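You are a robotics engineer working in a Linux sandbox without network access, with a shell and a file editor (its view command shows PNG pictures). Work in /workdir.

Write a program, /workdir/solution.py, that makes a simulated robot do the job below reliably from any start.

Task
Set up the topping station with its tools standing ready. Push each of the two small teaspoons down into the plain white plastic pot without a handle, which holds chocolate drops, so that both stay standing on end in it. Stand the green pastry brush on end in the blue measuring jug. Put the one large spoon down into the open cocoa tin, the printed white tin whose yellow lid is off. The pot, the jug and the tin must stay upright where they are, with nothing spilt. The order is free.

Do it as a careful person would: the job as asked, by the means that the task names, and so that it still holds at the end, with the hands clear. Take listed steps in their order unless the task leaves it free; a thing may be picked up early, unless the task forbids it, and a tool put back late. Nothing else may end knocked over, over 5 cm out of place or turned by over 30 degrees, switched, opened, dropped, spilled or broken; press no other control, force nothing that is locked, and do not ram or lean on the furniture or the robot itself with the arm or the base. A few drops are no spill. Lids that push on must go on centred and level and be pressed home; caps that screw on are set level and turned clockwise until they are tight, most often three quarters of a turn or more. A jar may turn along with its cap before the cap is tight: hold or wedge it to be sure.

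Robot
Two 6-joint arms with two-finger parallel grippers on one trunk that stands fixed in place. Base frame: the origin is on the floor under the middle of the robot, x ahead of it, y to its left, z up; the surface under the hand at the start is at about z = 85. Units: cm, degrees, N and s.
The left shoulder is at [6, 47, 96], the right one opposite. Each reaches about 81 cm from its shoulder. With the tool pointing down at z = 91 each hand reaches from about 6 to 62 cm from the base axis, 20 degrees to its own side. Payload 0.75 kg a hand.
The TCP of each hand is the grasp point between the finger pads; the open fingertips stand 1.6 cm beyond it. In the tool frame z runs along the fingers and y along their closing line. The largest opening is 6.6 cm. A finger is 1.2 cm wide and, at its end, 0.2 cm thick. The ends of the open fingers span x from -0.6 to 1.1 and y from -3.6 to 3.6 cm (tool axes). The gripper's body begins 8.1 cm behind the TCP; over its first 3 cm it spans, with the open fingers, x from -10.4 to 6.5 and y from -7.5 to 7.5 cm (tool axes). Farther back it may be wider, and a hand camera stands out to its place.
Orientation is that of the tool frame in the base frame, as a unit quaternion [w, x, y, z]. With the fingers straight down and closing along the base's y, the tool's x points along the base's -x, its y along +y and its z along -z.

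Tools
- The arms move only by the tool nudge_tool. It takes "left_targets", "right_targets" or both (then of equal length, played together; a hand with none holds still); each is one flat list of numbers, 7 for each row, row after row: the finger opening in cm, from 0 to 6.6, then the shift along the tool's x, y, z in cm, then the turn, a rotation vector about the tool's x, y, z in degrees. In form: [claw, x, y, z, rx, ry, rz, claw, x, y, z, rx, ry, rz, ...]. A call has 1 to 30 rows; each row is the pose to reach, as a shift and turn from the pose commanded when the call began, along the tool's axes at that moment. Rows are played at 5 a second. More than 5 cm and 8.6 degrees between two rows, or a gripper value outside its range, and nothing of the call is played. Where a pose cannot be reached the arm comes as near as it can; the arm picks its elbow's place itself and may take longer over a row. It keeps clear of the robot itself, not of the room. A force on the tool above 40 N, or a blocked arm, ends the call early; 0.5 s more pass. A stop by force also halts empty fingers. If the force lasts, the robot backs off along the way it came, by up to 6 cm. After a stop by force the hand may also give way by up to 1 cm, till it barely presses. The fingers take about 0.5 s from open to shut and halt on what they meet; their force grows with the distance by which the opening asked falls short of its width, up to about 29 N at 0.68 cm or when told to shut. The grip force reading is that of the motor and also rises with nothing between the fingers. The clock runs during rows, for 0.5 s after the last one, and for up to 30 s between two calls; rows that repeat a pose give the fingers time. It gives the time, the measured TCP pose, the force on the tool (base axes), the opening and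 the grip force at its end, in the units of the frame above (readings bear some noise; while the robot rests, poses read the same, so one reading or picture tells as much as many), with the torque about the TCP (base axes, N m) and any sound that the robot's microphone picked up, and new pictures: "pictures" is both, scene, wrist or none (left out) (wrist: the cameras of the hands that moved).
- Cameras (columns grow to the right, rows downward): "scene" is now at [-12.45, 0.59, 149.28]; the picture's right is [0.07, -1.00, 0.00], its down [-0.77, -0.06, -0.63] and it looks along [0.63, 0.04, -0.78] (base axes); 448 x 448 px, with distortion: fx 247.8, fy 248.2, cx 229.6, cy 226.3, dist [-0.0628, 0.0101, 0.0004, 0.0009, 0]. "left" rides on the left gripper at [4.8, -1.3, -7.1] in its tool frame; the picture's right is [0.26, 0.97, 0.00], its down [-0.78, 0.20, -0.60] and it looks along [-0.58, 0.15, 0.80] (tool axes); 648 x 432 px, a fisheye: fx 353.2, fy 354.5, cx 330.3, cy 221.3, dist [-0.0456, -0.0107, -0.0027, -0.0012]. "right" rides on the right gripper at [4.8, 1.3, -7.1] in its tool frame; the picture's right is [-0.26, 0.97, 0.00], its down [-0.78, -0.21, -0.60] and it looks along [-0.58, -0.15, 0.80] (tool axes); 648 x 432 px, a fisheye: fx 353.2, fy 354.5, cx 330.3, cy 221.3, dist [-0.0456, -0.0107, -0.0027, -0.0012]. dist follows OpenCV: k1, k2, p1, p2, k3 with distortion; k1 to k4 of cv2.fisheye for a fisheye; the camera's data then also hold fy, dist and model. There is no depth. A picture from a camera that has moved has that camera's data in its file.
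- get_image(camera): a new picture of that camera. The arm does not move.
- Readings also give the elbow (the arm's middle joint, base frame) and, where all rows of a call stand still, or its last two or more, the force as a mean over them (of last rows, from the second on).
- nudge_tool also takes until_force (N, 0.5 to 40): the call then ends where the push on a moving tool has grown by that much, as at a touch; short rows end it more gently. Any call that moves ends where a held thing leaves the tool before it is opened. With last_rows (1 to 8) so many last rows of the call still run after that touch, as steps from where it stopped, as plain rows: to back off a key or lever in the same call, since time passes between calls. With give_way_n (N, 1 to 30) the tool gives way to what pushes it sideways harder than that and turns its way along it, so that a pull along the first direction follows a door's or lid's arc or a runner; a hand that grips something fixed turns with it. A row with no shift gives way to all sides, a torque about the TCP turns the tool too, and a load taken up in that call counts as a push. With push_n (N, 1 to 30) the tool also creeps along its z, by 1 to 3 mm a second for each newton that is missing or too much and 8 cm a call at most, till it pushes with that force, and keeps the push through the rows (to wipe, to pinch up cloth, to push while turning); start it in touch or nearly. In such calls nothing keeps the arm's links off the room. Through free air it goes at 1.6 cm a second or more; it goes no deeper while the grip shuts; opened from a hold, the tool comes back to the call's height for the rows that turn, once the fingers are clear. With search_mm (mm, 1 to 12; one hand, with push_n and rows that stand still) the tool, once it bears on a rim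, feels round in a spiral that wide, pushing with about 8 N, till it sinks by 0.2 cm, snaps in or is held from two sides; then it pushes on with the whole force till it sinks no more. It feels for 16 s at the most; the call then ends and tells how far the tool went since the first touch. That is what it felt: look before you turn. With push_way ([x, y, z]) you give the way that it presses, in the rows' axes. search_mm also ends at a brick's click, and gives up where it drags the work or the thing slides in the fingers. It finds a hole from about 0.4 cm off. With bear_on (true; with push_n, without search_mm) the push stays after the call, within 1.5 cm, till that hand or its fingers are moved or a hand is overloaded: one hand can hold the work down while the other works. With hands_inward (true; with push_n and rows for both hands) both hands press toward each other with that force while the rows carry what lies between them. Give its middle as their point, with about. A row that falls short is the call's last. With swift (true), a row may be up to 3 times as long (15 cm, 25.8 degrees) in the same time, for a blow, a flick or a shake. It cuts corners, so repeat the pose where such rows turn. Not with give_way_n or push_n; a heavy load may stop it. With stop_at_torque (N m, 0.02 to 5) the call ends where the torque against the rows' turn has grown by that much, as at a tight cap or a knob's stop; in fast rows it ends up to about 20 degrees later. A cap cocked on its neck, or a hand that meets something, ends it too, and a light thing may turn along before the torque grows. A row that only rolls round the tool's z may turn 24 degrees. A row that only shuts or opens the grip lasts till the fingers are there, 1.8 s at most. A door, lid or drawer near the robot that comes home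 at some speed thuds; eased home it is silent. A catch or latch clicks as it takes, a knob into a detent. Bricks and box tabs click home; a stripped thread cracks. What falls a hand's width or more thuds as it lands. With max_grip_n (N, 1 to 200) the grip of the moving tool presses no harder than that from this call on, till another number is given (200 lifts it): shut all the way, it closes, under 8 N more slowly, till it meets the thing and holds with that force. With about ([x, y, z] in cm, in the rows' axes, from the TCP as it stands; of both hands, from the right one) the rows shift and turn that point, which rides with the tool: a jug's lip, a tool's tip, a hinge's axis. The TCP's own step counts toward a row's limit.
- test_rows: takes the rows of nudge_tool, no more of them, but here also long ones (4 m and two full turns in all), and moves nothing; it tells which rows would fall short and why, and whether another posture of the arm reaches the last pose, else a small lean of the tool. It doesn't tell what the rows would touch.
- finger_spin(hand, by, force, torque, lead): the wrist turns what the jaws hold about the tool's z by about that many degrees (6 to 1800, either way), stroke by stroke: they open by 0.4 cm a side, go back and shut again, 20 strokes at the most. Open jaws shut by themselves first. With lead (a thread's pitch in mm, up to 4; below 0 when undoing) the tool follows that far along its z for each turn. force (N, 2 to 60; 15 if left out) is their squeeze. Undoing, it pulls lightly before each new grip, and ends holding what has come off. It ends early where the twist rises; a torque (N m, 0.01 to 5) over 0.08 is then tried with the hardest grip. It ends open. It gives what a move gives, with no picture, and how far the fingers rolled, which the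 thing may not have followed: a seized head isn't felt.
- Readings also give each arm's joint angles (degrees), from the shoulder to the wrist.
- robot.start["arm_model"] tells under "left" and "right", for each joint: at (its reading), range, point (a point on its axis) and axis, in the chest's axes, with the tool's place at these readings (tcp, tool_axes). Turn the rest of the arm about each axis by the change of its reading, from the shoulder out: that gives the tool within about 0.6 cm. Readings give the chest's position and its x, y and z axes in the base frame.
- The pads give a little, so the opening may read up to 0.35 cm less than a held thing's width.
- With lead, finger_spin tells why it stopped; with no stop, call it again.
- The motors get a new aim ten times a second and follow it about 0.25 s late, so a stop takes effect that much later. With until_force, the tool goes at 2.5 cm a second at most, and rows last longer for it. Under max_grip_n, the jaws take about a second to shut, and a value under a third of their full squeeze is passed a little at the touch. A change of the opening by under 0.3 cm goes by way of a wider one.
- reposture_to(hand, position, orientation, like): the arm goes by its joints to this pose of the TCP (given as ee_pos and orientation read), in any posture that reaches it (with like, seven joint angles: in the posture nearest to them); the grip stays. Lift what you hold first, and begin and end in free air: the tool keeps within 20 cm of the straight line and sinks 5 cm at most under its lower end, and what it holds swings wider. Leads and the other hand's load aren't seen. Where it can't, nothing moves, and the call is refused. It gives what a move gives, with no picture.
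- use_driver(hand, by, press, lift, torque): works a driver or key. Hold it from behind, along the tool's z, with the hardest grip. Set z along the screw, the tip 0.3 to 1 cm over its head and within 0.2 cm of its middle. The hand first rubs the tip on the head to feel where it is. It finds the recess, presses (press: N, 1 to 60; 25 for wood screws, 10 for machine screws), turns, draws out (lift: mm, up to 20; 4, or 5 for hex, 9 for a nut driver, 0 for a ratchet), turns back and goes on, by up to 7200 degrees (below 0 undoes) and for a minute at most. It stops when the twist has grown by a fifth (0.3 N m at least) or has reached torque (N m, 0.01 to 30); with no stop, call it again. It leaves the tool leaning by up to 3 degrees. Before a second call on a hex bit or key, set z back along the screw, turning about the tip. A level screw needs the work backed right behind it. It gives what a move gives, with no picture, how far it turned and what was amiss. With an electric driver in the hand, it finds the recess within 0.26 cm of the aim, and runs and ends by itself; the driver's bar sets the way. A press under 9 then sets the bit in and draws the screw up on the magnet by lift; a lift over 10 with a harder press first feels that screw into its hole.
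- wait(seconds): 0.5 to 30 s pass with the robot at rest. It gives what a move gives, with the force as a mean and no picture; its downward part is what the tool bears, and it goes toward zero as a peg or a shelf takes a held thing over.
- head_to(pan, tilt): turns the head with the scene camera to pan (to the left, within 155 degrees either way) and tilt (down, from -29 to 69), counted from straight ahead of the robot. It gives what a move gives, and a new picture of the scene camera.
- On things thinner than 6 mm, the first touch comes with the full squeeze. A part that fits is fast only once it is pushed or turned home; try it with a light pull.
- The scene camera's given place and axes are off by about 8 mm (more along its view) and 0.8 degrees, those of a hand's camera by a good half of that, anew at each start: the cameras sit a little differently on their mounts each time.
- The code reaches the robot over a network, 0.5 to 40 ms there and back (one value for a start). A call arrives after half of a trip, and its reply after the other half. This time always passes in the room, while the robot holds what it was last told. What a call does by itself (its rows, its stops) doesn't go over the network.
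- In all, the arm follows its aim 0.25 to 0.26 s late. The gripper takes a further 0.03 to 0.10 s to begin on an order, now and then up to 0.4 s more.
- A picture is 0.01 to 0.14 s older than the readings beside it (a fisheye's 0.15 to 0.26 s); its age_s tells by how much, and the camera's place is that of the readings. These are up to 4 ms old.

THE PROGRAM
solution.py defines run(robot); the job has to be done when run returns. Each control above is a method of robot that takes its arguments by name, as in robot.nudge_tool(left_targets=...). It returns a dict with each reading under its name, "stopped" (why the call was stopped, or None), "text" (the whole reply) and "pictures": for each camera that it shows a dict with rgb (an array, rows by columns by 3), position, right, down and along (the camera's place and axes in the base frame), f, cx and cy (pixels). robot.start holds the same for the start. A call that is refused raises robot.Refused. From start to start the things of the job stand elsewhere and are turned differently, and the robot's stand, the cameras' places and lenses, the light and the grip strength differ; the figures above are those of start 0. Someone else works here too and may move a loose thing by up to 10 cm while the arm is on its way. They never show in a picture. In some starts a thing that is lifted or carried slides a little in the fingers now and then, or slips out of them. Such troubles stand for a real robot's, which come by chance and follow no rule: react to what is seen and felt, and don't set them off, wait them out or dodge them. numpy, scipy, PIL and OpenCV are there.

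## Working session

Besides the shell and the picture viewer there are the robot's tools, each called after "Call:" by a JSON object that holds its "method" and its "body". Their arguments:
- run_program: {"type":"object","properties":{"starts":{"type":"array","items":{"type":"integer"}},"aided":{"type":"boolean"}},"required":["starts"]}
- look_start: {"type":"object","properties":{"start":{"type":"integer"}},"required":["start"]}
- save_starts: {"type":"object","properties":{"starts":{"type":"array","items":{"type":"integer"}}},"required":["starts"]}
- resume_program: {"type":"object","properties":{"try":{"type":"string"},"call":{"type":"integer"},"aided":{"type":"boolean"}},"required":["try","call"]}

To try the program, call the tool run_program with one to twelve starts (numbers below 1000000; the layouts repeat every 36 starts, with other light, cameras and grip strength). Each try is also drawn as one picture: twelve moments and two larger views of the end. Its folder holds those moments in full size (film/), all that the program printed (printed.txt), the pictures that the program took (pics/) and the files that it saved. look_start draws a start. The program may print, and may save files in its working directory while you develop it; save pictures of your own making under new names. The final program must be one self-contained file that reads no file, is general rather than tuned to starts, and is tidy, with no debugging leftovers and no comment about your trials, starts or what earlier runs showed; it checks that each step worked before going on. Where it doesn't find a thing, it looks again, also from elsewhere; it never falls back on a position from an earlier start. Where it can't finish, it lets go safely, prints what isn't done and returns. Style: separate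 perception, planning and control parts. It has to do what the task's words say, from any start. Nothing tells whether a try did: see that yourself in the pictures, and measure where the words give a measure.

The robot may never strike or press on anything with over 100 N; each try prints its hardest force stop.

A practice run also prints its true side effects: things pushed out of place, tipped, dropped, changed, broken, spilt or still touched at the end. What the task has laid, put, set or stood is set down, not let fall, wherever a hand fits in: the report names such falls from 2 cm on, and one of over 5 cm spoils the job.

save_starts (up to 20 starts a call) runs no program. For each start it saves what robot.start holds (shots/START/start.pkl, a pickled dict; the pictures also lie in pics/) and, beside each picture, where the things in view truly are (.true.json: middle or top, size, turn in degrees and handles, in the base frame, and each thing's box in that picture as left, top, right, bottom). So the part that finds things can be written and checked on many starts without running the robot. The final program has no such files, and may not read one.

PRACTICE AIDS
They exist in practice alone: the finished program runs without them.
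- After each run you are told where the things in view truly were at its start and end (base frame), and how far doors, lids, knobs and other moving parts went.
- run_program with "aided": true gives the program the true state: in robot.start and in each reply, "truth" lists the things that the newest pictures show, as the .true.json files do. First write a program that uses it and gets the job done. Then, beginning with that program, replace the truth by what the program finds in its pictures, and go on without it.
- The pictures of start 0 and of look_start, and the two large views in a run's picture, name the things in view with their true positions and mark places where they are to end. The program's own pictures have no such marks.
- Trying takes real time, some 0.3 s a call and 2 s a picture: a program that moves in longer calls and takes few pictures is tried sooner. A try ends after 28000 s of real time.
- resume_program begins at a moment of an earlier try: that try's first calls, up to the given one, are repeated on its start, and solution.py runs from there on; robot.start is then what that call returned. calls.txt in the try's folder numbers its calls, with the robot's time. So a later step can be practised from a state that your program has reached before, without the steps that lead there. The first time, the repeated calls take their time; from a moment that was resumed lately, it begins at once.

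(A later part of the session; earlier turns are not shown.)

```bash
cd /workdir && cat src/12_vessel.py src/13_held.py src/20_arm.py
```

```text
# ======================================================================================
# Perception: vessels
# ======================================================================================

def vessel_frames(view, feet):
    """Frames at the vessels' feet with x towards the camera."""
    return Pose(feet, turn_z(bearing(view.pose.p - feet)))


def wall_points(kind, angles, levels, share=1.0):
    rows = grid(angles, levels)
    radius = share * (kind.foot_radius + (kind.rim_radius - kind.foot_radius) * rows[:, 1:])
    return heading(rows[:, 0]) * radius + UP * kind.height * rows[:, 1:]


def vessel_body(vessel):
    return vessel.foot + wall_points(vessel.kind, np.arange(0, 360, 20), (0, 1))


def vessel_outline(kind, distance, elevation):
    """Rim, sides and near foot of a vessel seen from its +x, as points with tangents."""
    flare = (kind.rim_radius - kind.foot_radius) / kind.height
    graze = np.degrees(np.arccos(np.clip(kind.foot_radius / distance + flare * np.tan(np.radians(elevation)), 0, 0.9)))
    rim, foot = np.arange(0, 360, 12.0), np.linspace(-graze, graze, 10)
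    levels = np.linspace(0.06, 0.9, 11)
    points = [wall_points(kind, rim, (1,)), wall_points(kind, foot, (0,)), wall_points(kind, (-graze, graze), levels)]
    sides = unit(UP + flare * heading(np.repeat((-graze, graze), len(levels))))
    return np.concatenate(points), np.concatenate([heading(rim + 90), heading(foot + 90), sides])


def vessel_score(view, kind, near, spread=0.0):
    """Scores frames of a vessel that stands about at 'near' by its outline and its looks."""
    ray = view.pose.p - near
    points, tangents = vessel_outline(kind, norm(ray[:2]), 90 - angle_between(ray, UP))
    wall = wall_points(kind, np.linspace(-50, 50, 5), (0.2, 0.45, 0.7))
    lining = wall_points(kind, np.linspace(130, 230, 5), (0.76, 0.87))
    beside = wall_points(kind, (-100, -80, 80, 100), (0.2, 0.5, 0.8), 1.45)
    edges = view.edges.wider(spread)

    def score(frames):
        support, seen = view.support(edges, frames.points(points), tangents @ transposed(frames.R))
        places = [view.pixels(frames.points(part)) for part in (wall, lining, beside)]

        def means(image):
            return np.array([view.mean_over(image, place) for place in places])

        blue = means(view.blue)
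        if kind is JUG:
            looks = 0.6 * np.minimum(blue[:2] - 0.7, 0).sum(0)
        elif kind is TIN:
            grey = means(view.grey)
            looks = 0.5 * np.clip(grey[0] - grey[1] - 0.5, -1, 0) + 0.4 * np.clip(grey[0] - grey[2] + 0.3, -1, 0) - blue[0]
        else:
            warm, grey = means(view.warm), means(view.grey)
            looks = (0.1 - 0.35 * means(edges.any)[:2].sum(0) + 3 * np.clip(warm[:2].min(0) - warm[2] - 0.07, -0.15, 0)
                     - 0.4 * np.maximum(np.abs(grey[0] - grey[1]) - 0.35, 0) - blue[0])
        return support + looks - 2 * np.maximum(0.6 - seen, 0)
    return score


def find_vessel(view, kind, area, step):
    """The best fit of a vessel with its foot on the area's points, which lie 'step' apart."""
    near = area.mean(0)

    def on_table(score):
        return lambda rows: score(vessel_frames(view, vector(rows[:, 0], rows[:, 1], TABLE)))

    coarse = on_table(vessel_score(view, kind, near, 0.45 * step * view.scale_at(near)))
    fits = []
    for start in peaks(area, scores_of(coarse, area), 3.0, 6):
        fine = on_table(vessel_score(view, kind, start))
        tries = start[:2] + grid(steps(2.1, 0.3), steps(1.2, 0.3)) * step
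        fits.append(climb(fine, tries[np.argmax(fine(tries))], (0.25, 0.25), 3))
    best, score = max(fits, key=lambda fit: fit[1])
    vessel = Vessel(kind, np.array([*best, TABLE]), score)
    if kind is JUG:
        vessel.handle_bearings = jug_handle_bearings(view, vessel)
    return vessel


JUG_HANDLE = np.array([(7.0, 0, 13.6), (8.5, 0, 13.4)] + [(9.5, 0, z) for z in np.linspace(12.5, 4.5, 6)])


def jug_handle_bearings(view, jug):
    """The bearings at which the handle shows, or else those at which the jug would hide it."""
    outside = view.copy()
    outside.hide(vessel_body(jug), 2)
    bearings = np.arange(0, 360, 10.0)
    at = view.pixels(Pose(jug.foot, turn_z(bearings)).points(JUG_HANDLE))
    blue = cv2.dilate(view.blue, np.ones((5, 5)))[at]
    seen = outside.free[at]
    belief = ((2 * blue - 1) * seen).sum(-1)
    return tuple(bearings[belief >= belief.max() - 2.5])


def vessel_sureness(view, vessel):
    """How well a view shows the vessel where it is believed."""
    score = vessel_score(view, vessel.kind, vessel.foot)
    return score(vessel_frames(view, vessel.foot + grid(*[steps(0.3, 0.15)] * 3))).max()


def align_view(view, vessel, reach):
    """Moves the camera so that the vessel in its picture is where it is believed. Returns the fit's score."""
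    base = vessel_frames(view, vessel.foot)
    ray = unit(vessel.mouth - view.pose.p)
    axes = np.array([base.R[:, 1], np.cross(ray, base.R[:, 1]), ray])

    def frames(rows):
        R = turn(rows[:, 3:] @ base.R.T[:2]) @ base.R
        return Pose(vessel.mouth + rows[:, :3] @ axes - R[:, :, 2] * vessel.kind.height, R)

    def scoring(spread):
        score = vessel_score(view, vessel.kind, vessel.foot, spread * view.scale_at(vessel.mouth))
        return lambda rows: score(frames(rows)) - 0.015 * np.sum((rows[:, 2:] / [3, 4, 4]) ** 2, -1)

    coarse, fine = scoring(0.4), scoring(0)
    tries = grid(steps(reach, 0.6), steps(reach, 0.6), (-3, 0, 3), (-4, 0, 4), (-4, 0, 4))
    starts = [climb(coarse, start, (0.5, 0.5, 2, 3, 3), 4)[0] for start in peaks(tries, scores_of(coarse, tries), 1.0, 4)]
    best, score = max((climb(fine, start, (0.25, 0.25, 1.2, 2, 2), 7) for start in starts), key=lambda fit: fit[1])
    view.pose = base @ frames(best[None])[0].inverse() @ view.pose
    return score


# ======================================================================================
# Perception: a utensil in the hand, over its vessel
# ======================================================================================

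UNKNOWN_CHANGE = 0.2
SURE_HELD = 0.23


def window_at(view, place):
    row, column = view.pixels(place)
    return np.s_[max(row - 110, 0):row + 110, max(column - 110, 0):column + 110]


def swayed(image, shift):
    return cv2.warpAffine(image, np.c_[np.eye(2), shift], image.shape[1::-1], borderMode=cv2.BORDER_REPLICATE)


def steady(view, before, place):
    """Makes up for what a camera has swayed since an earlier view from the same spot."""
    window = window_at(before, place)
    now, then = view.smooth[window], before.smooth[window]
    alike = cv2.GaussianBlur(np.float32(np.abs(now - then).max(-1) < 0.4) * view.free[window], (0, 0), 4) ** 4
    details = [(grey - cv2.GaussianBlur(grey, (0, 0), 3)) * alike for grey in (then.mean(-1), now.mean(-1))]

    def likeness(shifts):
        return -np.array([np.abs(swayed(details[0], shift) - details[1]).sum() for shift in shifts])

    view.centre = before.centre + climb(likeness, (0, 0), (4, 4), 6)[0]
    return view


def change_map(view, before, place):
    """How surely each pixel differs from an earlier view, 0 to 1."""
    window = window_at(view, place)
    now, then = view.smooth, swayed(before.smooth, view.centre - before.centre)
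    then += np.median((now - then)[window], (0, 1))
    near = cv2.getStructuringElement(cv2.MORPH_CROSS, (3, 3))
    change = np.maximum(np.maximum(now - cv2.dilate(then, near), cv2.erode(then, near) - now), 0).mean(-1)
    change /= change + 0.025 + 2 * np.median(np.abs(now - then)[window])
    change[(view.free & before.free) == 0] = UNKNOWN_CHANGE
    change[arm_mask(view, (then - now).mean(-1), view.scale_at(place))] = UNKNOWN_CHANGE
    return change


def arm_mask(view, darkening, scale):
    """Where a black arm has come into the picture: large solid patches that have gone dark."""
    disc = cv2.getStructuringElement(cv2.MORPH_ELLIPSE, (2 * int(0.45 * scale) + 1,) * 2)
    solid = cv2.morphologyEx(np.uint8((darkening > 0.4) & (view.green < 0.3)), cv2.MORPH_OPEN, disc)
    _, labels, stats, _ = cv2.connectedComponentsWithStats(solid)
    large = (stats[:, cv2.CC_STAT_AREA] > 30 * scale ** 2)[labels] * solid
    return cv2.dilate(large, disc) > 0


def body_points(utensil, eye, along):
    """Points on a stretch of a utensil as it shows to an eye, and points beside it, in its own frame."""
    kind = utensil.kind
    sideways = unit(np.cross(utensil.pose.inverse().point(eye), (1, 0, 0)))
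    width = kind.half_width(along)
    belly = np.maximum(0.33 * (width - 0.45), 0) * (kind is not BRUSH)
    middle = kind.spine(along) - np.outer(belly, UP)
    half = np.hypot(width * sideways[1], (belly + kind.thickness / 2) * sideways[2])[:, None]
    return (np.concatenate([middle + share * half * sideways for share in (-0.7, 0, 0.7)]),
            np.concatenate([middle + way * (half + 0.75) * sideways for way in (1, -1)]))


def change_score(view, change, guess, body, beside):
    """Scores poses of a utensil by the change on it less that beside it, in a coarse or a fine way."""
    images = [cv2.GaussianBlur(change, (0, 0), spread * view.scale_at(guess.tip)) for spread in (0.07, 0.3)]

    def score(poses, coarse):
        return images[coarse][view.pixels(poses.points(body))].mean(-1) - images[coarse][view.pixels(poses.points(beside))].mean(-1)
    return score


def fit_hanging(view, before, guess, ways, reaches, lean_axis, most_lean):
    """Fits a held utensil by shifting it along two ways and leaning it about its head."""
    kind = guess.kind
    body, beside = body_points(guess, view.pose.p, np.r_[np.linspace(kind.hold + 1.5, kind.head - 2.5, 10),
                                                        np.linspace(kind.head - 2, kind.length - 0.3, 12)])
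    beyond = kind.spine(kind.length) + grid((0.7, 1.1, 1.5), (-0.4, 0.4), (-0.4, 0.4))
    score = change_score(view, change_map(view, before, guess.middle), guess, body, np.concatenate([beside, beyond]))

    def poses(rows):
        R = turn(rows[:, 2:] * lean_axis) @ guess.pose.R
        return Pose(guess.at(kind.head) + rows[:, :2] @ ways - rotated(R, kind.spine(kind.head)), R)

    def total(coarse):
        def scores(rows):
            tried = poses(rows)
            at_fingers = (tried.point(kind.spine(kind.hold)) - guess.at(kind.hold)) @ np.linalg.pinv(ways)
            return score(tried, coarse) - 0.1 * np.sum((at_fingers / reaches) ** 2, -1) - 0.13 * (rows[:, 2] / most_lean) ** 2
        return scores

    tries = grid(steps(reaches[0] + most_lean / 8, 0.4), steps(reaches[1], 0.4), steps(most_lean, 4))
    spans = np.array([0.3, 0.3, 3.0])
    starts = [climb(total(True), start, spans, 3)[0] for start in peaks(tries, scores_of(total(True), tries), 1.0, 4)]
    best = max((climb(total(False), start, spans) for start in starts), key=lambda fit: fit[1])[0]
    found = poses(best[None])
    return Utensil(kind, found[0], float(score(found, False)[0])), best


def fit_held(close_views, far_views, guess, closing):
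    """Fits a held utensil to two pairs of views, each of now and of before it came. Gives both scores too.

    The close views give its lean, which is likeliest about the fingers' closing line, and its place but
    for the distance. The far views give that.
    """
    eye = close_views[0].pose.p
    ahead = unit((guess.middle - eye) * [1, 1, 0])
    lean_axis = unit(ahead + 4 * (ahead @ closing) * closing * [1, 1, 0])
    close = fit_hanging(*close_views, guess, np.array([np.cross(ahead, UP), UP]), (4.5, 4.0), lean_axis, 32)[0]
    ray = unit(close.at(guess.kind.head) - eye)
    far, shift = fit_hanging(*far_views, close, np.array([ray, UP]), (5.0, 0.9), np.cross(ahead, UP), 12)
    return far.shifted(-shift[1] * UP), (close.score, far.score)


def fit_standing(view, before, vessel, guess):
    """Finds the handle of a utensil that was let go in a vessel, wherever it has come to lean."""
    kind = guess.kind
    body, beside = body_points(guess, view.pose.p, np.linspace(0.4, kind.length - vessel.kind.height + 1.5, 8))
    score = change_score(view, change_map(view, before, vessel.mouth), guess, body, beside)

    def poses(rows):
        tops = vessel.mouth + vector(rows[:, 0], rows[:, 1], 0)
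        axis = np.cross(guess.pose.R[:, 0], unit(guess.tip - tops))
        R = turn(unit(axis) * angle_between(guess.pose.R[:, 0], guess.tip - tops)[:, None]) @ guess.pose.R
        return Pose(guess.tip - rotated(R, kind.spine(kind.length)), R)

    tries = grid(*[steps(vessel.kind.rim_radius + 0.5, 0.25)] * 2)
    scores = score(poses(tries), False) - 0.02 * angle_between(poses(tries).R[:, :, 0], guess.pose.R[:, 0]) / 5
    return Utensil(kind, poses(tries)[np.argmax(scores)], float(scores.max()))


# ======================================================================================
# Planning: the arm, its body and the room
# ======================================================================================

class Kinematics:
    """A six-joint arm with a spherical wrist. Angles count as on the right arm, the wrist bent down."""
    JOINTS = [0, 1, 3, 4, 5, 6]

    def __init__(self, model, chest):
        points, axes = np.array(model["point"]), np.array(model["axis"])
        upper, fore, hand = points[3] - points[1], points[5] - points[3], model["tcp"] - points[5]
        self.shoulder = points[1] + chest
        self.lengths = norm(np.array([upper, fore, hand]))
        self.crook = float(np.degrees(np.arctan2(np.cross(UP, upper) @ axes[1], upper[2])) - model["at"][1])
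        self.signs = np.sign([axes[0, 2], 1, 1, axes[4] @ fore, 1, axes[6] @ hand])
        self.limits = np.array(model["range"])[self.JOINTS].T

    def angles(self, reading):
        return np.array(reading)[self.JOINTS] * self.signs

    def links(self, q):
        """The elbow, the wrist and the tool's pose."""
        waist = turn_z(q[..., 0])
        elbow = self.shoulder + (waist @ turn_y(q[..., 1] + self.crook))[..., 2] * self.lengths[0]
        fore = waist @ turn_y(q[..., 1] + q[..., 2])
        wrist = elbow + fore[..., 2] * self.lengths[1]
        R = fore @ turn_z(q[..., 3]) @ turn_y(q[..., 4]) @ turn_z(q[..., 5])
        return elbow, wrist, Pose(wrist + R[..., 2] * self.lengths[2], R)

    def tool(self, q):
        return self.links(q)[2]

    def solve(self, tool):
        """Joint angles for tool poses, and their ease: 1 far from all limits, below 0 out of reach."""
        upper, fore, hand = self.lengths
        w = tool.p - tool.R[..., 2] * hand - self.shoulder
        bend = np.arccos(np.clip((norm(w) ** 2 - upper ** 2 - fore ** 2) / (2 * upper * fore), -1, 1))
        lean = np.arctan2(norm(w[..., :2]), w[..., 2]) - np.arctan2(fore * np.sin(bend), upper + fore * np.cos(bend))
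        q1, q2, q3 = bearing(w), np.degrees(lean) - self.crook, np.degrees(bend) + self.crook
        M = transposed(turn_z(q1) @ turn_y(q2 + q3)) @ tool.R
        q = vector(q1, q2, q3, bearing(M[..., 2]), np.degrees(np.arccos(np.clip(M[..., 2, 2], -1, 1))),
                   np.degrees(np.arctan2(M[..., 2, 1], -M[..., 2, 0])))
        to_limit = np.minimum(q - self.limits[0], self.limits[1] - q).min(-1)
        ease = np.min([(upper + fore - 0.8 - norm(w)) / 4.6, (to_limit - 3) / 14, (q[..., 4] - 8) / 18,
                       (100 - np.abs(q1)) / 10, (norm(w[..., :2]) - 6) / 6], 0)
        return q, np.minimum(ease, 1)


HAND_BALLS = np.array(
    [(x, y, -9.6, 2.0) for x in (-1.5, 1.5) for y in (-6.2, -3.0, 3.0, 6.2)]
    + [(5.3, 0, -8.3, 2.4), (-9.2, 0, -12.3, 2.9), (-5.5, 0, -13.3, 2.6),
       (0, 0, -11.5, 3.8), (0, 0, -16.0, 4.2), (0, 0, -20.0, 4.5)])
FINGER_BALLS = np.array([(0.25, 0.1, 1.1, 0.62), (0.2, 0.3, -0.2, 1.05), (0.1, 0.7, -2.1, 1.6),
                         (-1.0, 1.3, -4.2, 1.45), (1.0, 1.3, -4.2, 1.45),
                         (-1.5, 1.7, -6.1, 1.6), (1.5, 1.7, -6.1, 1.6)])


def finger_balls(opening):
    return np.concatenate([(FINGER_BALLS + [0, opening / 2, 0, 0]) * [1, side, 1, 1] for side in (-1, 1)])


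def utensil_balls(kind, pose):
    along = np.linspace(0.5, kind.length - 0.8, 8)
    return np.c_[pose.points(kind.spine(along)), kind.half_width(along) + 0.4]


def body_balls(kinematics, q, carried):
    """Centres and radii of balls that cover an arm; 'carried' are further balls in the tool frame."""
    elbow, wrist, tool = kinematics.links(q)
    t = np.linspace(0, 1, 6)[1:, None]
    local = np.concatenate([carried, HAND_BALLS])
    centres = [tool.points(local[:, :3]), wrist[..., None, :] + (elbow - wrist)[..., None, :] * t,
               elbow[..., None, :] + (kinematics.shoulder - elbow)[..., None, :] * t[:3]]
    return np.concatenate(centres, -2), np.concatenate([local[:, 3], np.full(8, 4.6)])


def vessel_columns(vessel):
    """Upright cylinders that cover a vessel, as rows of x, y, radius, bottom and top."""
    top = vessel.mouth[2]
    columns = [(*vessel.foot[:2], vessel.kind.rim_radius + 0.1, TABLE, top)]
    for way in heading(np.array(vessel.handle_bearings)):
        columns += [(*(vessel.foot + out * way)[:2], 1.4, TABLE + 4, top) for out in (-5.6, 7.0, 9.0)]
    return np.array(columns)


def leaning_columns(vessel):
    """Cylinders that cover the handles that stand out of a vessel, whichever way they lean."""
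    return np.reshape([(*vessel.foot[:2], vessel.kind.rim_radius + 0.5 * (one.kind.length - vessel.kind.height),
                        vessel.mouth[2], TABLE + one.kind.length + 1) for one in vessel.holds], (-1, 5))


def column_gaps(columns, centres):
    """The distance from each point to the nearest column."""
    gaps = np.full(centres.shape[:-1], 99.0)
    for x, y, radius, bottom, top in columns:
        out = np.hypot(centres[..., 0] - x, centres[..., 1] - y) - radius
        over = np.maximum(centres[..., 2] - top, bottom - centres[..., 2])
        gaps = np.minimum(gaps, np.hypot(np.maximum(out, 0), np.maximum(over, 0)) + np.minimum(np.maximum(out, over), 0))
    return gaps


def wall_gaps(vessel, centres):
    """The distance from each point to the wall of a vessel."""
    out = norm((centres - vessel.foot)[..., :2]) - vessel.kind.rim_radius + 0.1
    return np.hypot(out, np.maximum(centres[..., 2] - vessel.mouth[2], 0)) - 0.1


def ball_gaps(balls, centres):
    """The distance from each point to the nearest ball."""
    gaps = np.full(centres.shape[:-1], 99.0)
    for centre, radius in zip(*balls):
        gaps = np.minimum(gaps, norm(centres - centre) - radius)
    return gaps


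@dataclass
class Room:
    """What an arm must keep clear of: columns, the other arm, and low things anywhere on the table."""
    columns: np.ndarray
    other_arm: tuple
    watched: Vessel = None      # does not count as hiding itself
    LOW_THINGS = 6.0
    ARM_GAP = 3.0

    def without(self, vessel):
        own = np.concatenate([vessel_columns(vessel), leaning_columns(vessel)])
        return Room(self.columns[norm(self.columns[:, None] - own).min(1) > 0], self.other_arm)

    def clearance(self, centres, radii, floor=TABLE + LOW_THINGS):
        gaps = np.minimum(column_gaps(self.columns, centres), centres[..., 2] - floor)
        return (np.minimum(gaps, ball_gaps(self.other_arm, centres) - self.ARM_GAP) - radii).min(-1)


def strain(ease):
    """The cost of an ease or a clearance given as a share of the comfortable one."""
    return np.where(ease > 0, 4 * (1 - np.clip(ease, 0, 1)) ** 2, np.inf)


def plan_path(kinematics, room, carried, start, goal):
    """Joint waypoints from start to goal that keep clear of the room, or None."""
    rng = np.random.default_rng(0)
    ends = np.array([start, goal])
    end_gaps = room.clearance(*body_balls(kinematics, ends, carried))
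    end_balls = body_balls(kinematics, ends, carried)[0]
    t = np.linspace(0, 1, 15)[:-1, None]

    def costs(vias):
        knots = np.concatenate([np.tile(start, (len(vias), 1, 1)), vias, np.tile(goal, (len(vias), 1, 1))], 1)
        legs = np.diff(knots, axis=1)
        q = (knots[:, :-1, None] + legs[:, :, None] * t).reshape(len(vias), -1, 6)
        centres, radii = body_balls(kinematics, q, carried)
        away = norm(centres[..., None, :, :] - end_balls).max(-1)
        wanted = np.minimum((end_gaps + 0.25 * away).min(-1) - 0.3, 4.0)
        lack = np.maximum(wanted - room.clearance(centres, radii), 0).max(-1)
        return norm(legs * [2, 2, 1.5, 0.5, 0.8, 0.4]).sum(-1) + 150 * lack, lack

    low = np.maximum(kinematics.limits[0] + 4, [-100, -70, 30, -180, 12, -180])
    high = kinematics.limits[1] - 4
    best = start + np.outer((1 / 3, 2 / 3), goal - start)
    cost, lack = (value[0] for value in costs(best[None]))
    for spread in (1.0, 1.0, 0.5, 0.5, 0.25, 1.5, 1.0, 0.5, 0.25, 0.12):
        if lack == 0:
            break
        noise = rng.normal(size=(90, 2, 6)) * [14, 16, 18, 25, 22, 30] * spread * rng.uniform(0.3, 1.2, (90, 1, 1))
        near_ends = ends + (best - ends) * rng.uniform(0, 1.2, (90, 2, 1))
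        vias = np.clip(np.where(rng.random((90, 1, 1)) < 0.5, best, near_ends) + noise, low, high)
        tried, lacks = costs(vias)
        if tried.min() < cost:
            best, cost, lack = vias[tried.argmin()], tried.min(), lacks[tried.argmin()]
    return np.array([*best, goal]) if lack < 1.5 else None
```

```bash
cd /workdir && cat src/21_plan.py src/30_control.py
```

```text
# ======================================================================================
# Planning: grasps, standing places and viewpoints
# ======================================================================================

HOVER = 5.5
LOW = 2.6
LIFT = 11.0
OVER_RIM = 4.5
RELEASE = 1.6
RELAY_COST = 4.0


def grasp_pose(kind, hold, side, tilt, roll=0):
    """The tool in the frame of a lying utensil: tilted towards its head, the open fingers down on the table.

    With side 1 the camera is on the side of the head, with -1 on that of the handle's end.
    """
    R = turn(vector(roll, 0, 0)) @ turn_y(180 - tilt) @ turn_z(90 + 90 * side)
    tips = fingertips(kind.opening) @ R.T
    return Pose(vector(hold - tips[:, 0].mean(), -tips[:, 1].mean(), -tips[:, 2].min()), R)


def end_in_view(tool):
    """How far the handle's end lies inside the hand camera's view, for a tool in a utensil's frame."""
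    return 2.4 - tool.inverse().p[0]


def hold_of(grasp):
    """How far from the handle's end a grasp has the fingertips."""
    return grasp.point((np.mean(FINGERTIP_X), 0, FINGERTIP_Z))[0]


def approach(kind, grasp, height):
    """The tool over a grasp. For one near the handle's end it is drawn back so far that its camera sees that."""
    over = grasp.shifted(UP * height)
    return over.shifted([np.clip(end_in_view(over), -5, 0) * (hold_of(grasp) < 1.2 * kind.hold), 0, 0])


def way_costs(kinematics, tools, clearance):
    """The strain of going through each row of tool poses."""
    q, ease = kinematics.solve(tools)
    costs = strain(ease.min(-1)) + strain(2 - np.abs(np.diff(q, axis=1)).max((1, 2)) / 30)
    able = np.isfinite(costs)
    if able.any():
        costs[able] += 1.5 * strain(clearance(q[able]).min(-1))
    return costs


def lying_costs(kinematics, room, kind, grasp, poses):
    """The strain of taking up, or laying down, a utensil that lies in each of the poses."""
    def clearance(q):
        return (room.clearance(*body_balls(kinematics, q, finger_balls(kind.opening)), 0) - 0.3) / 3.7

    way = [approach(kind, grasp, HOVER), approach(kind, grasp, LOW), grasp,
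           grasp.shifted(UP * HOVER), grasp.shifted(UP * LIFT)]
    return way_costs(kinematics, poses[:, None] @ Pose(np.array([one.p for one in way]), grasp.R), clearance)


def standing_poses(kind, vessel):
    """Poses of a utensil with its tip on the vessel's floor, and the ways in which they lean.

    It stands off the middle and leans outwards, so that it comes to rest on the nearest rim, nearly upright.
    """
    facing, side, lean = grid(np.arange(0, 360, 8), np.arange(0, 360, 30), kind.leans).T
    out = heading(facing + side)
    chord = angle_between(kind.spine(kind.length) - kind.spine(0), (1, 0, 0))
    R = turn(np.cross(UP, out) * lean[:, None]) @ turn_z(facing) @ turn_y(90 + chord)
    aside = kind.aside * (1 - 0.2 * np.abs(np.sin(np.radians(side))))
    tips = vessel.foot + out * aside[:, None] + UP * vessel.kind.floor
    return Pose(tips - rotated(R, kind.spine(kind.length)), R), out


def entry_shift(vessel, tip):
    """From where a tip stands in a vessel to where it is held before it goes in: over the mouth, nearly in its middle."""
    return (vessel.foot - tip) * [0.7, 0.7, 0] + UP * (vessel.kind.height + OVER_RIM)


def plan_stand(kinematics, room, load, vessel, eye, near=None):
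    """The best pose in the vessel for a held utensil, and its cost.

    It should rather lean away from the hand, and the first teaspoon to one side, out of the second one's way.
    The brush should lean over its broad side, since on a corner it may topple any way.
    The hand should not hide it from the eye, and should rather stay near the given pose.
    """
    kind = load.kind
    poses, out = standing_poses(kind, vessel)
    tools = poses @ load.pose.inverse()
    pointing = bearing(tools.R[..., 2])
    best = 80 if kind is TEASPOON and not vessel.holds else 0
    costs = ((np.abs(wrapped(bearing(out) - pointing)) - best) / (70 if best else 200)) ** 2
    costs += 5 * (kind is BRUSH) * np.sum(out * poses.R[:, :, 1], -1) ** 2
    costs += 1.5 * np.maximum(1 - np.abs(wrapped(pointing - bearing(vessel.foot - eye))) / 35, 0)
    if near is not None:
        costs += (norm(rotvec_of(near.R.T @ tools.R)) / 10) ** 2
    standing = [other.shifted(vessel.foot) for other in vessel.holds]
    for other in standing:
        apart = norm(poses.points(kind.spine(np.array([2, kind.head])))[..., None, :2] - other.spine()[:, :2])
        costs += strain((apart.min((1, 2)) - 1.8) / 2.0)
    handles = [(*point[:2], 0.9, point[2] - 1, point[2] + 0.5) for other in standing for point in other.spine()]
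    narrows, around = np.reshape([*vessel_columns(vessel)[1:], *handles], (-1, 5)), room.without(vessel)
    fingers = finger_balls(2 * kind.half_width(kind.hold) + RELEASE)

    def clearance(q):
        centres, radii = body_balls(kinematics, q, fingers)
        walls, others = wall_gaps(vessel, centres) - radii, column_gaps(narrows, centres) - radii
        return np.min([(walls[..., :len(fingers)].min(-1) + 0.8) / 1.4, (walls[..., len(fingers):].min(-1) - 0.2) / 1.8,
                       (others.min(-1) + 0.2) / 1.8, (around.clearance(centres, radii, TABLE + 1) - 0.8) / 3.2], 0)

    shifts = entry_shift(vessel, poses.point(kind.spine(kind.length)))[:, None] * np.linspace(0, 1, 4)[:, None]
    costs += way_costs(kinematics, tools[:, None].shifted(shifts), clearance)
    return poses[np.argmin(costs)], costs.min()


@dataclass
class Plan:
    """Which hand takes a utensil and how. With 'relay' it first lays it down there, to take it anew."""
    cost: float
    hand: str
    grasp: Pose
    relay: Pose = None

    def likeness(self, other):
        return (self.hand == other.hand) / (1 + norm(rotvec_of(self.grasp.R.T @ other.grasp.R)) / 20)


def relay_grasps(kind):
    """Grasps that will do for moving a utensil on the table, with their costs."""
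    usual, far = np.minimum(kind.hold * np.array([1.6, 2.4]), 0.55 * kind.length)
    holds = [(kind.hold, 0), (usual, 0), (far, 0)] + [(far, roll) for roll in kind.rolls]
    for side, tilt, (hold, roll) in itertools.product((1, -1), steps(36, 12), holds):
        yield grasp_pose(kind, hold, side, tilt, roll), abs(hold - usual) / 8 + abs(roll) / 8


def plan_pick(arms, rooms, utensil, vessel, eye, bare_poses, failed):
    """The easiest way to get a lying utensil into its vessel, or None. It shuns plans like the failed ones."""
    kind = utensil.kind
    ways = []
    for hand, side, tilt in itertools.product(HANDS, (1, -1), kind.tilts):
        grasp = grasp_pose(kind, kind.hold, side, tilt)
        ways.append((hand, grasp, plan_stand(arms[hand], rooms[hand], Utensil(kind, grasp.inverse()), vessel, eye)[1]))

    def lying(hand, grasp, poses):
        return lying_costs(arms[hand], rooms[hand], kind, grasp, poses) + angle_between(grasp.R[:, 2], -UP) / 100

    def rank(plan):
        return plan.cost + sum(3 * plan.likeness(other) for other in failed)

    plans = [Plan(lying(hand, grasp, utensil.pose[None])[0] + stand, hand, grasp) for hand, grasp, stand in ways]
    if min(map(rank, plans)) > RELAY_COST + min(stand for _, _, stand in ways) and len(bare_poses.p):
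        onward = np.min([lying(hand, grasp, bare_poses) + stand for hand, grasp, stand in ways if stand < np.inf]
                        or [np.inf], 0)
        onward += RELAY_COST + norm(bare_poses.p - utensil.pose.p) / 100
        picks = [Plan(lying(hand, grasp, utensil.pose[None])[0] + cost, hand, grasp)
                 for hand, (grasp, cost) in itertools.product(HANDS, relay_grasps(kind))]
        for pick in sorted(picks, key=rank)[:10]:
            total = pick.cost + lying(pick.hand, pick.grasp, bare_poses) + onward
            plans.append(replace(pick, cost=total.min(), relay=bare_poses[np.argmin(total)]))
    best = min(plans, key=rank)
    return best if np.isfinite(best.cost) else None


def plan_view(kinematics, room, sight, points, distances, elevations, liking):
    """Joint angles from which a hand's camera sees the points well, or None.

    'sight' is a view of that camera in the tool's frame; 'liking' adds costs for angles and camera places.
    """
    aim = unit(vector(np.mean(FINGERTIP_X) + 1.0, 0, FINGERTIP_Z) - sight.pose.p)
    across = unit(np.cross(aim, (1, 0, 0)))
    rows = grid(np.arange(0, 360, 15), elevations, np.arange(0, 360, 20), distances)
    rays = turn_z(rows[:, 0]) @ turn_y(90 + rows[:, 1]) @ turn_z(rows[:, 2])
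    R = rays @ np.array([np.cross(across, aim), across, aim])
    eyes = (points.min(0) + points.max(0)) / 2 - rays[..., 2] * rows[:, 3:]
    tools = Pose(eyes - R @ sight.pose.p, R)
    q, ease = kinematics.solve(tools)
    shown = cv2.erode(sight.free, np.ones((41, 41)))[sight.pixels(tools.inverse().points(points))].mean(-1)
    costs = strain(ease) + 10 * (1 - shown) + liking(q, eyes) + rows[:, 3] / 10
    few = np.argsort(costs)[:1500]
    lines = points + (eyes[few, None, None] - points) * np.linspace(0.1, 0.9, 12)[:, None, None]
    screens = room.without(room.watched).columns if room.watched else room.columns
    hidden = (np.minimum(column_gaps(screens, lines), ball_gaps(room.other_arm, lines)) < 0.5).any(1).mean(-1)
    clearance = room.clearance(*body_balls(kinematics, q[few], finger_balls(FULL_OPENING)))
    costs = costs[few] + 10 * hidden + strain((clearance - 2) / 4)
    return q[few[np.argmin(costs)]] if np.isfinite(costs.min()) else None


# ======================================================================================
# Control: moving the soft arms
# ======================================================================================

class Trouble(Exception):
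    """A step did not work; the job looks anew and tries again."""


class Moved(Trouble):
    """A vessel no longer stands where the step was planned for."""


class Link:
    """The robot with its newest readings."""

    def __init__(self, robot):
        self.robot = robot
        self.readings = dict(robot.start)

    def call(self, name, **arguments):
        try:
            reply = getattr(self.robot, name)(**arguments)
        except self.robot.Refused as refusal:
            raise Trouble(f"{name} was refused: {refusal}") from refusal
        self.readings.update(reply)
        return reply

    def picture(self, camera):
        return self.call("get_image", camera=camera)["pictures"][camera]


def subdivided(kinematics, knots, step, swing):
    """Joint knots with more between them, so that the tool goes at most 'step' cm and 'swing' degrees."""
    path = [knots[0]]
    for a, b in zip(knots, knots[1:]):
        t = np.linspace(0, 1, 9)[:, None]
        tools = kinematics.tool(a + (b - a) * t)
        turned = norm(rotvec_of(transposed(tools.R[:-1]) @ tools.R[1:]))
        need = 8 * max(norm(np.diff(tools.p, axis=0)).max() / step, turned.max() / swing, np.abs(b - a).max() / 90)
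        path += list(a + (b - a) * np.linspace(0, 1, int(need) + 2)[1:, None])


class Arm:
    """One arm. Each joint trails its command by its friction, which the commands make up for."""

    def __init__(self, link, hand):
        self.link, self.hand = link, hand
        self.kinematics = Kinematics(link.readings["arm_model"][hand], np.array(link.readings["chest position"]))
        self.ways = np.zeros(6)
        self.command = self.q - self.trail(self.q, self.ways)
        self.claw = FULL_OPENING
        self.load = None        # the held utensil, in the tool frame
        self.grasp = None       # how it was taken from the table
        self.mount_errors = []
        self.sight = self.set_right(View(link.readings["pictures"][hand]))
        self.sight.pose = self.tool.inverse() @ self.sight.pose

    @property
    def q(self):
        return self.kinematics.angles(self.link.readings[self.hand + "_joint angles"])

    @property
    def tool(self):
        return self.kinematics.tool(self.q)

    @property
    def opening(self):
        return self.link.readings[self.hand + "_opening"]

    def carried(self):
        """Balls that cover the fingers and what they hold, in the tool frame."""
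        fingers = finger_balls(self.opening)
        return np.concatenate([fingers, utensil_balls(self.load.kind, self.load.pose)]) if self.load else fingers

    def balls(self):
        return body_balls(self.kinematics, self.q, self.carried())

    def trail(self, q, ways):
        """The reading less the command, for joints that last moved in the given ways (1 or -1)."""
        elbow, wrist, tool = self.kinematics.links(q)
        out = heading(q[0])
        load = ((elbow - self.kinematics.shoulder) @ out + 0.5 * (wrist - elbow) @ out + 0.15 * (tool.p - wrist) @ out) / 30
        middle = np.array([0, 0.2 + 1.0 * load, 0.43, 0, 0.1, 0])
        friction = np.array([0.14, 0.45 + 0.6 * abs(load), 0.33, 0.16, 0.2, 0.25])
        return middle - friction * ways

    def follow(self, knots, step=3.5, learn=True, start=None):
        """Moves through joint knots. With 'start', goes on from that aim, as when pressing on something."""
        before = self.q
        path = subdivided(self.kinematics, [before if start is None else start, *knots], step, 2.1 * step)
        commands, reached = [self.command], path[0].copy()
        moved = np.zeros(6)
        for i, q in enumerate(path[1:], 1):
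            ahead = path[min(i + 1, len(path) - 1)] - reached
            ways = np.where(np.abs(ahead) > 0.15, np.sign(ahead), self.ways)
            if (ways != self.ways).any():
                commands.append(reached - self.trail(reached, ways))
            aim = np.where(ways * (q - reached) > 0, q, reached)
            moved = np.where(ways != self.ways, 0, moved) + np.abs(aim - reached)
            self.ways, reached = ways, aim
            commands.append(reached - self.trail(reached, ways))
        commands = np.clip(commands, self.kinematics.limits[0] + 0.5, self.kinematics.limits[1] - 0.5)
        self.play([*subdivided(self.kinematics, commands, 4.7, 8.2)[1:], commands[-1]])
        if learn:
            miss = self.q - self.command - self.trail(self.q, self.ways)
            self.command = self.command + np.where(moved > 0.25, 0.8, 0.4) * miss

    def play(self, commands, **options):
        """Plays joint commands as rows of the tool."""
        for i in range(0, len(commands), 30):
            chunk = np.array(commands[i:i + 30])
            relative = self.kinematics.tool(self.command).inverse() @ self.kinematics.tool(chunk)
            rows = np.c_[np.full(len(chunk), self.claw), relative.p, rotvec_of(relative.R)]
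            reply = self.link.call("nudge_tool", **{self.hand + "_targets": rows.ravel().tolist()}, **options)
            self.command = chunk[-1]
            if reply["stopped"] or np.abs(self.q - self.command).max() > 12:
                self.ways, self.command = np.zeros(6), self.q
                raise Trouble(f"the {self.hand} arm was stopped: {reply['stopped']}")

    def grip(self, claw, **options):
        self.claw = claw
        self.play([self.command] * 2, **options)

    def let_go(self):
        self.grip(min(self.opening + RELEASE, FULL_OPENING))
        self.load = None

    def holds_something(self):
        return self.load is not None and self.opening > 0.04

    def check_load(self):
        if not self.holds_something():
            raise Trouble(f"the {self.load.kind.name} is not in the hand")

    def load_guesses(self):
        """How the utensil may lie in the fingers. A handle that reads thin has rolled on its edge, to either side."""
        load, kind = self.load, self.load.kind
        if kind is BRUSH or self.opening > 0.85 * kind.half_width(kind.hold):
            return [load]
        return [load.rolled(angle) for angle in ((0, 180) if abs(load.pose.R[1, 2]) > 0.7 else (90, -90))]

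    def fingertip_height(self):
        return self.tool.point(fingertips(self.opening))[:, 2].min()

    def line(self, start, goal):
        """Joint knots along a straight line of the tool."""
        swing = rotvec_of(start.R.T @ goal.R)
        t = np.linspace(0, 1, int(norm(goal.p - start.p) / 1.5 + norm(swing) / 4) + 2)[1:, None]
        knots, ease = self.kinematics.solve(Pose(start.p + (goal.p - start.p) * t, start.R @ turn(swing * t)))
        if ease.min() < -0.15 or np.abs(np.diff(np.vstack([self.q, knots]), axis=0)).max() > 60:
            raise Trouble(f"the {self.hand} hand cannot go straight there")
        return knots

    def slide_to(self, goal, step=1.5, within=0.25):
        """Goes straight to a pose through free air and corrects until it is there."""
        for _ in range(3):
            self.follow(self.line(self.tool, goal), step)
            if norm(self.tool.p - goal.p) < within:
                return
        if norm(self.tool.p - goal.p) > 1.5:
            raise Trouble(f"the {self.hand} hand was held up on its way")

    def rise(self, height):
        """Goes straight up by that height, or by as much of it as the arm reaches."""
        heights = np.linspace(0, height, 12)
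        reached = np.minimum.accumulate(self.kinematics.solve(self.tool.shifted(np.outer(heights, UP)))[1]) > -0.15
        if reached[1]:
            self.slide_to(self.tool.shifted(UP * heights[reached][-1]), within=1.0)

    def press(self, way, most, lag=0.45, step=0.3, keep=0.2):
        """Creeps along a way until the hand falls behind by 'lag' cm, and eases that to 'keep' cm.

        Tells whether it met something.
        """
        origin = self.tool
        aim, q = origin, self.q
        depths = np.linspace(0, most, int(np.ceil(most / step)) + 1)
        commands = [self.command]
        for depth in depths[1:]:
            goal = origin.shifted(way * depth)
            knots = self.line(aim, goal)
            self.follow(knots, 1.0, learn=False, start=q)
            aim, q = goal, knots[-1]
            commands.append(self.command)
            reached = (self.tool.p - origin.p) @ way
            if depth - reached > lag:
                self.play([[np.interp(reached + keep, depths[:len(commands)], joint) for joint in np.transpose(commands)]])
                return True
        return False

    def unload(self):
        """Lifts the hand just so far that it no longer presses down."""
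        origin = self.tool
        for height in np.arange(0.25, 1.1, 0.15):
            self.follow(self.line(self.tool, origin.shifted(UP * height)), learn=False)
            if self.tool.p[2] > origin.p[2] + 0.1:
                return

    def view(self):
        return self.set_right(View(self.link.picture(self.hand)))

    def set_right(self, view):
        """Corrects the place of the hand's camera by the fingers in its picture, and masks them."""
        tool = self.tool
        if self.opening > FULL_OPENING - 0.1 and len(self.mount_errors) < 5:
            error = camera_mount_error(view, tool)
            self.mount_errors += [] if error is None else [error]
        if self.mount_errors:
            view.pose = view.pose.shifted(tool.R @ np.median(self.mount_errors, 0))
        for side in (-1, 1):
            view.hide(tool.point(finger_body(side, self.opening)), 5 if self.mount_errors else 20)
        return view
```

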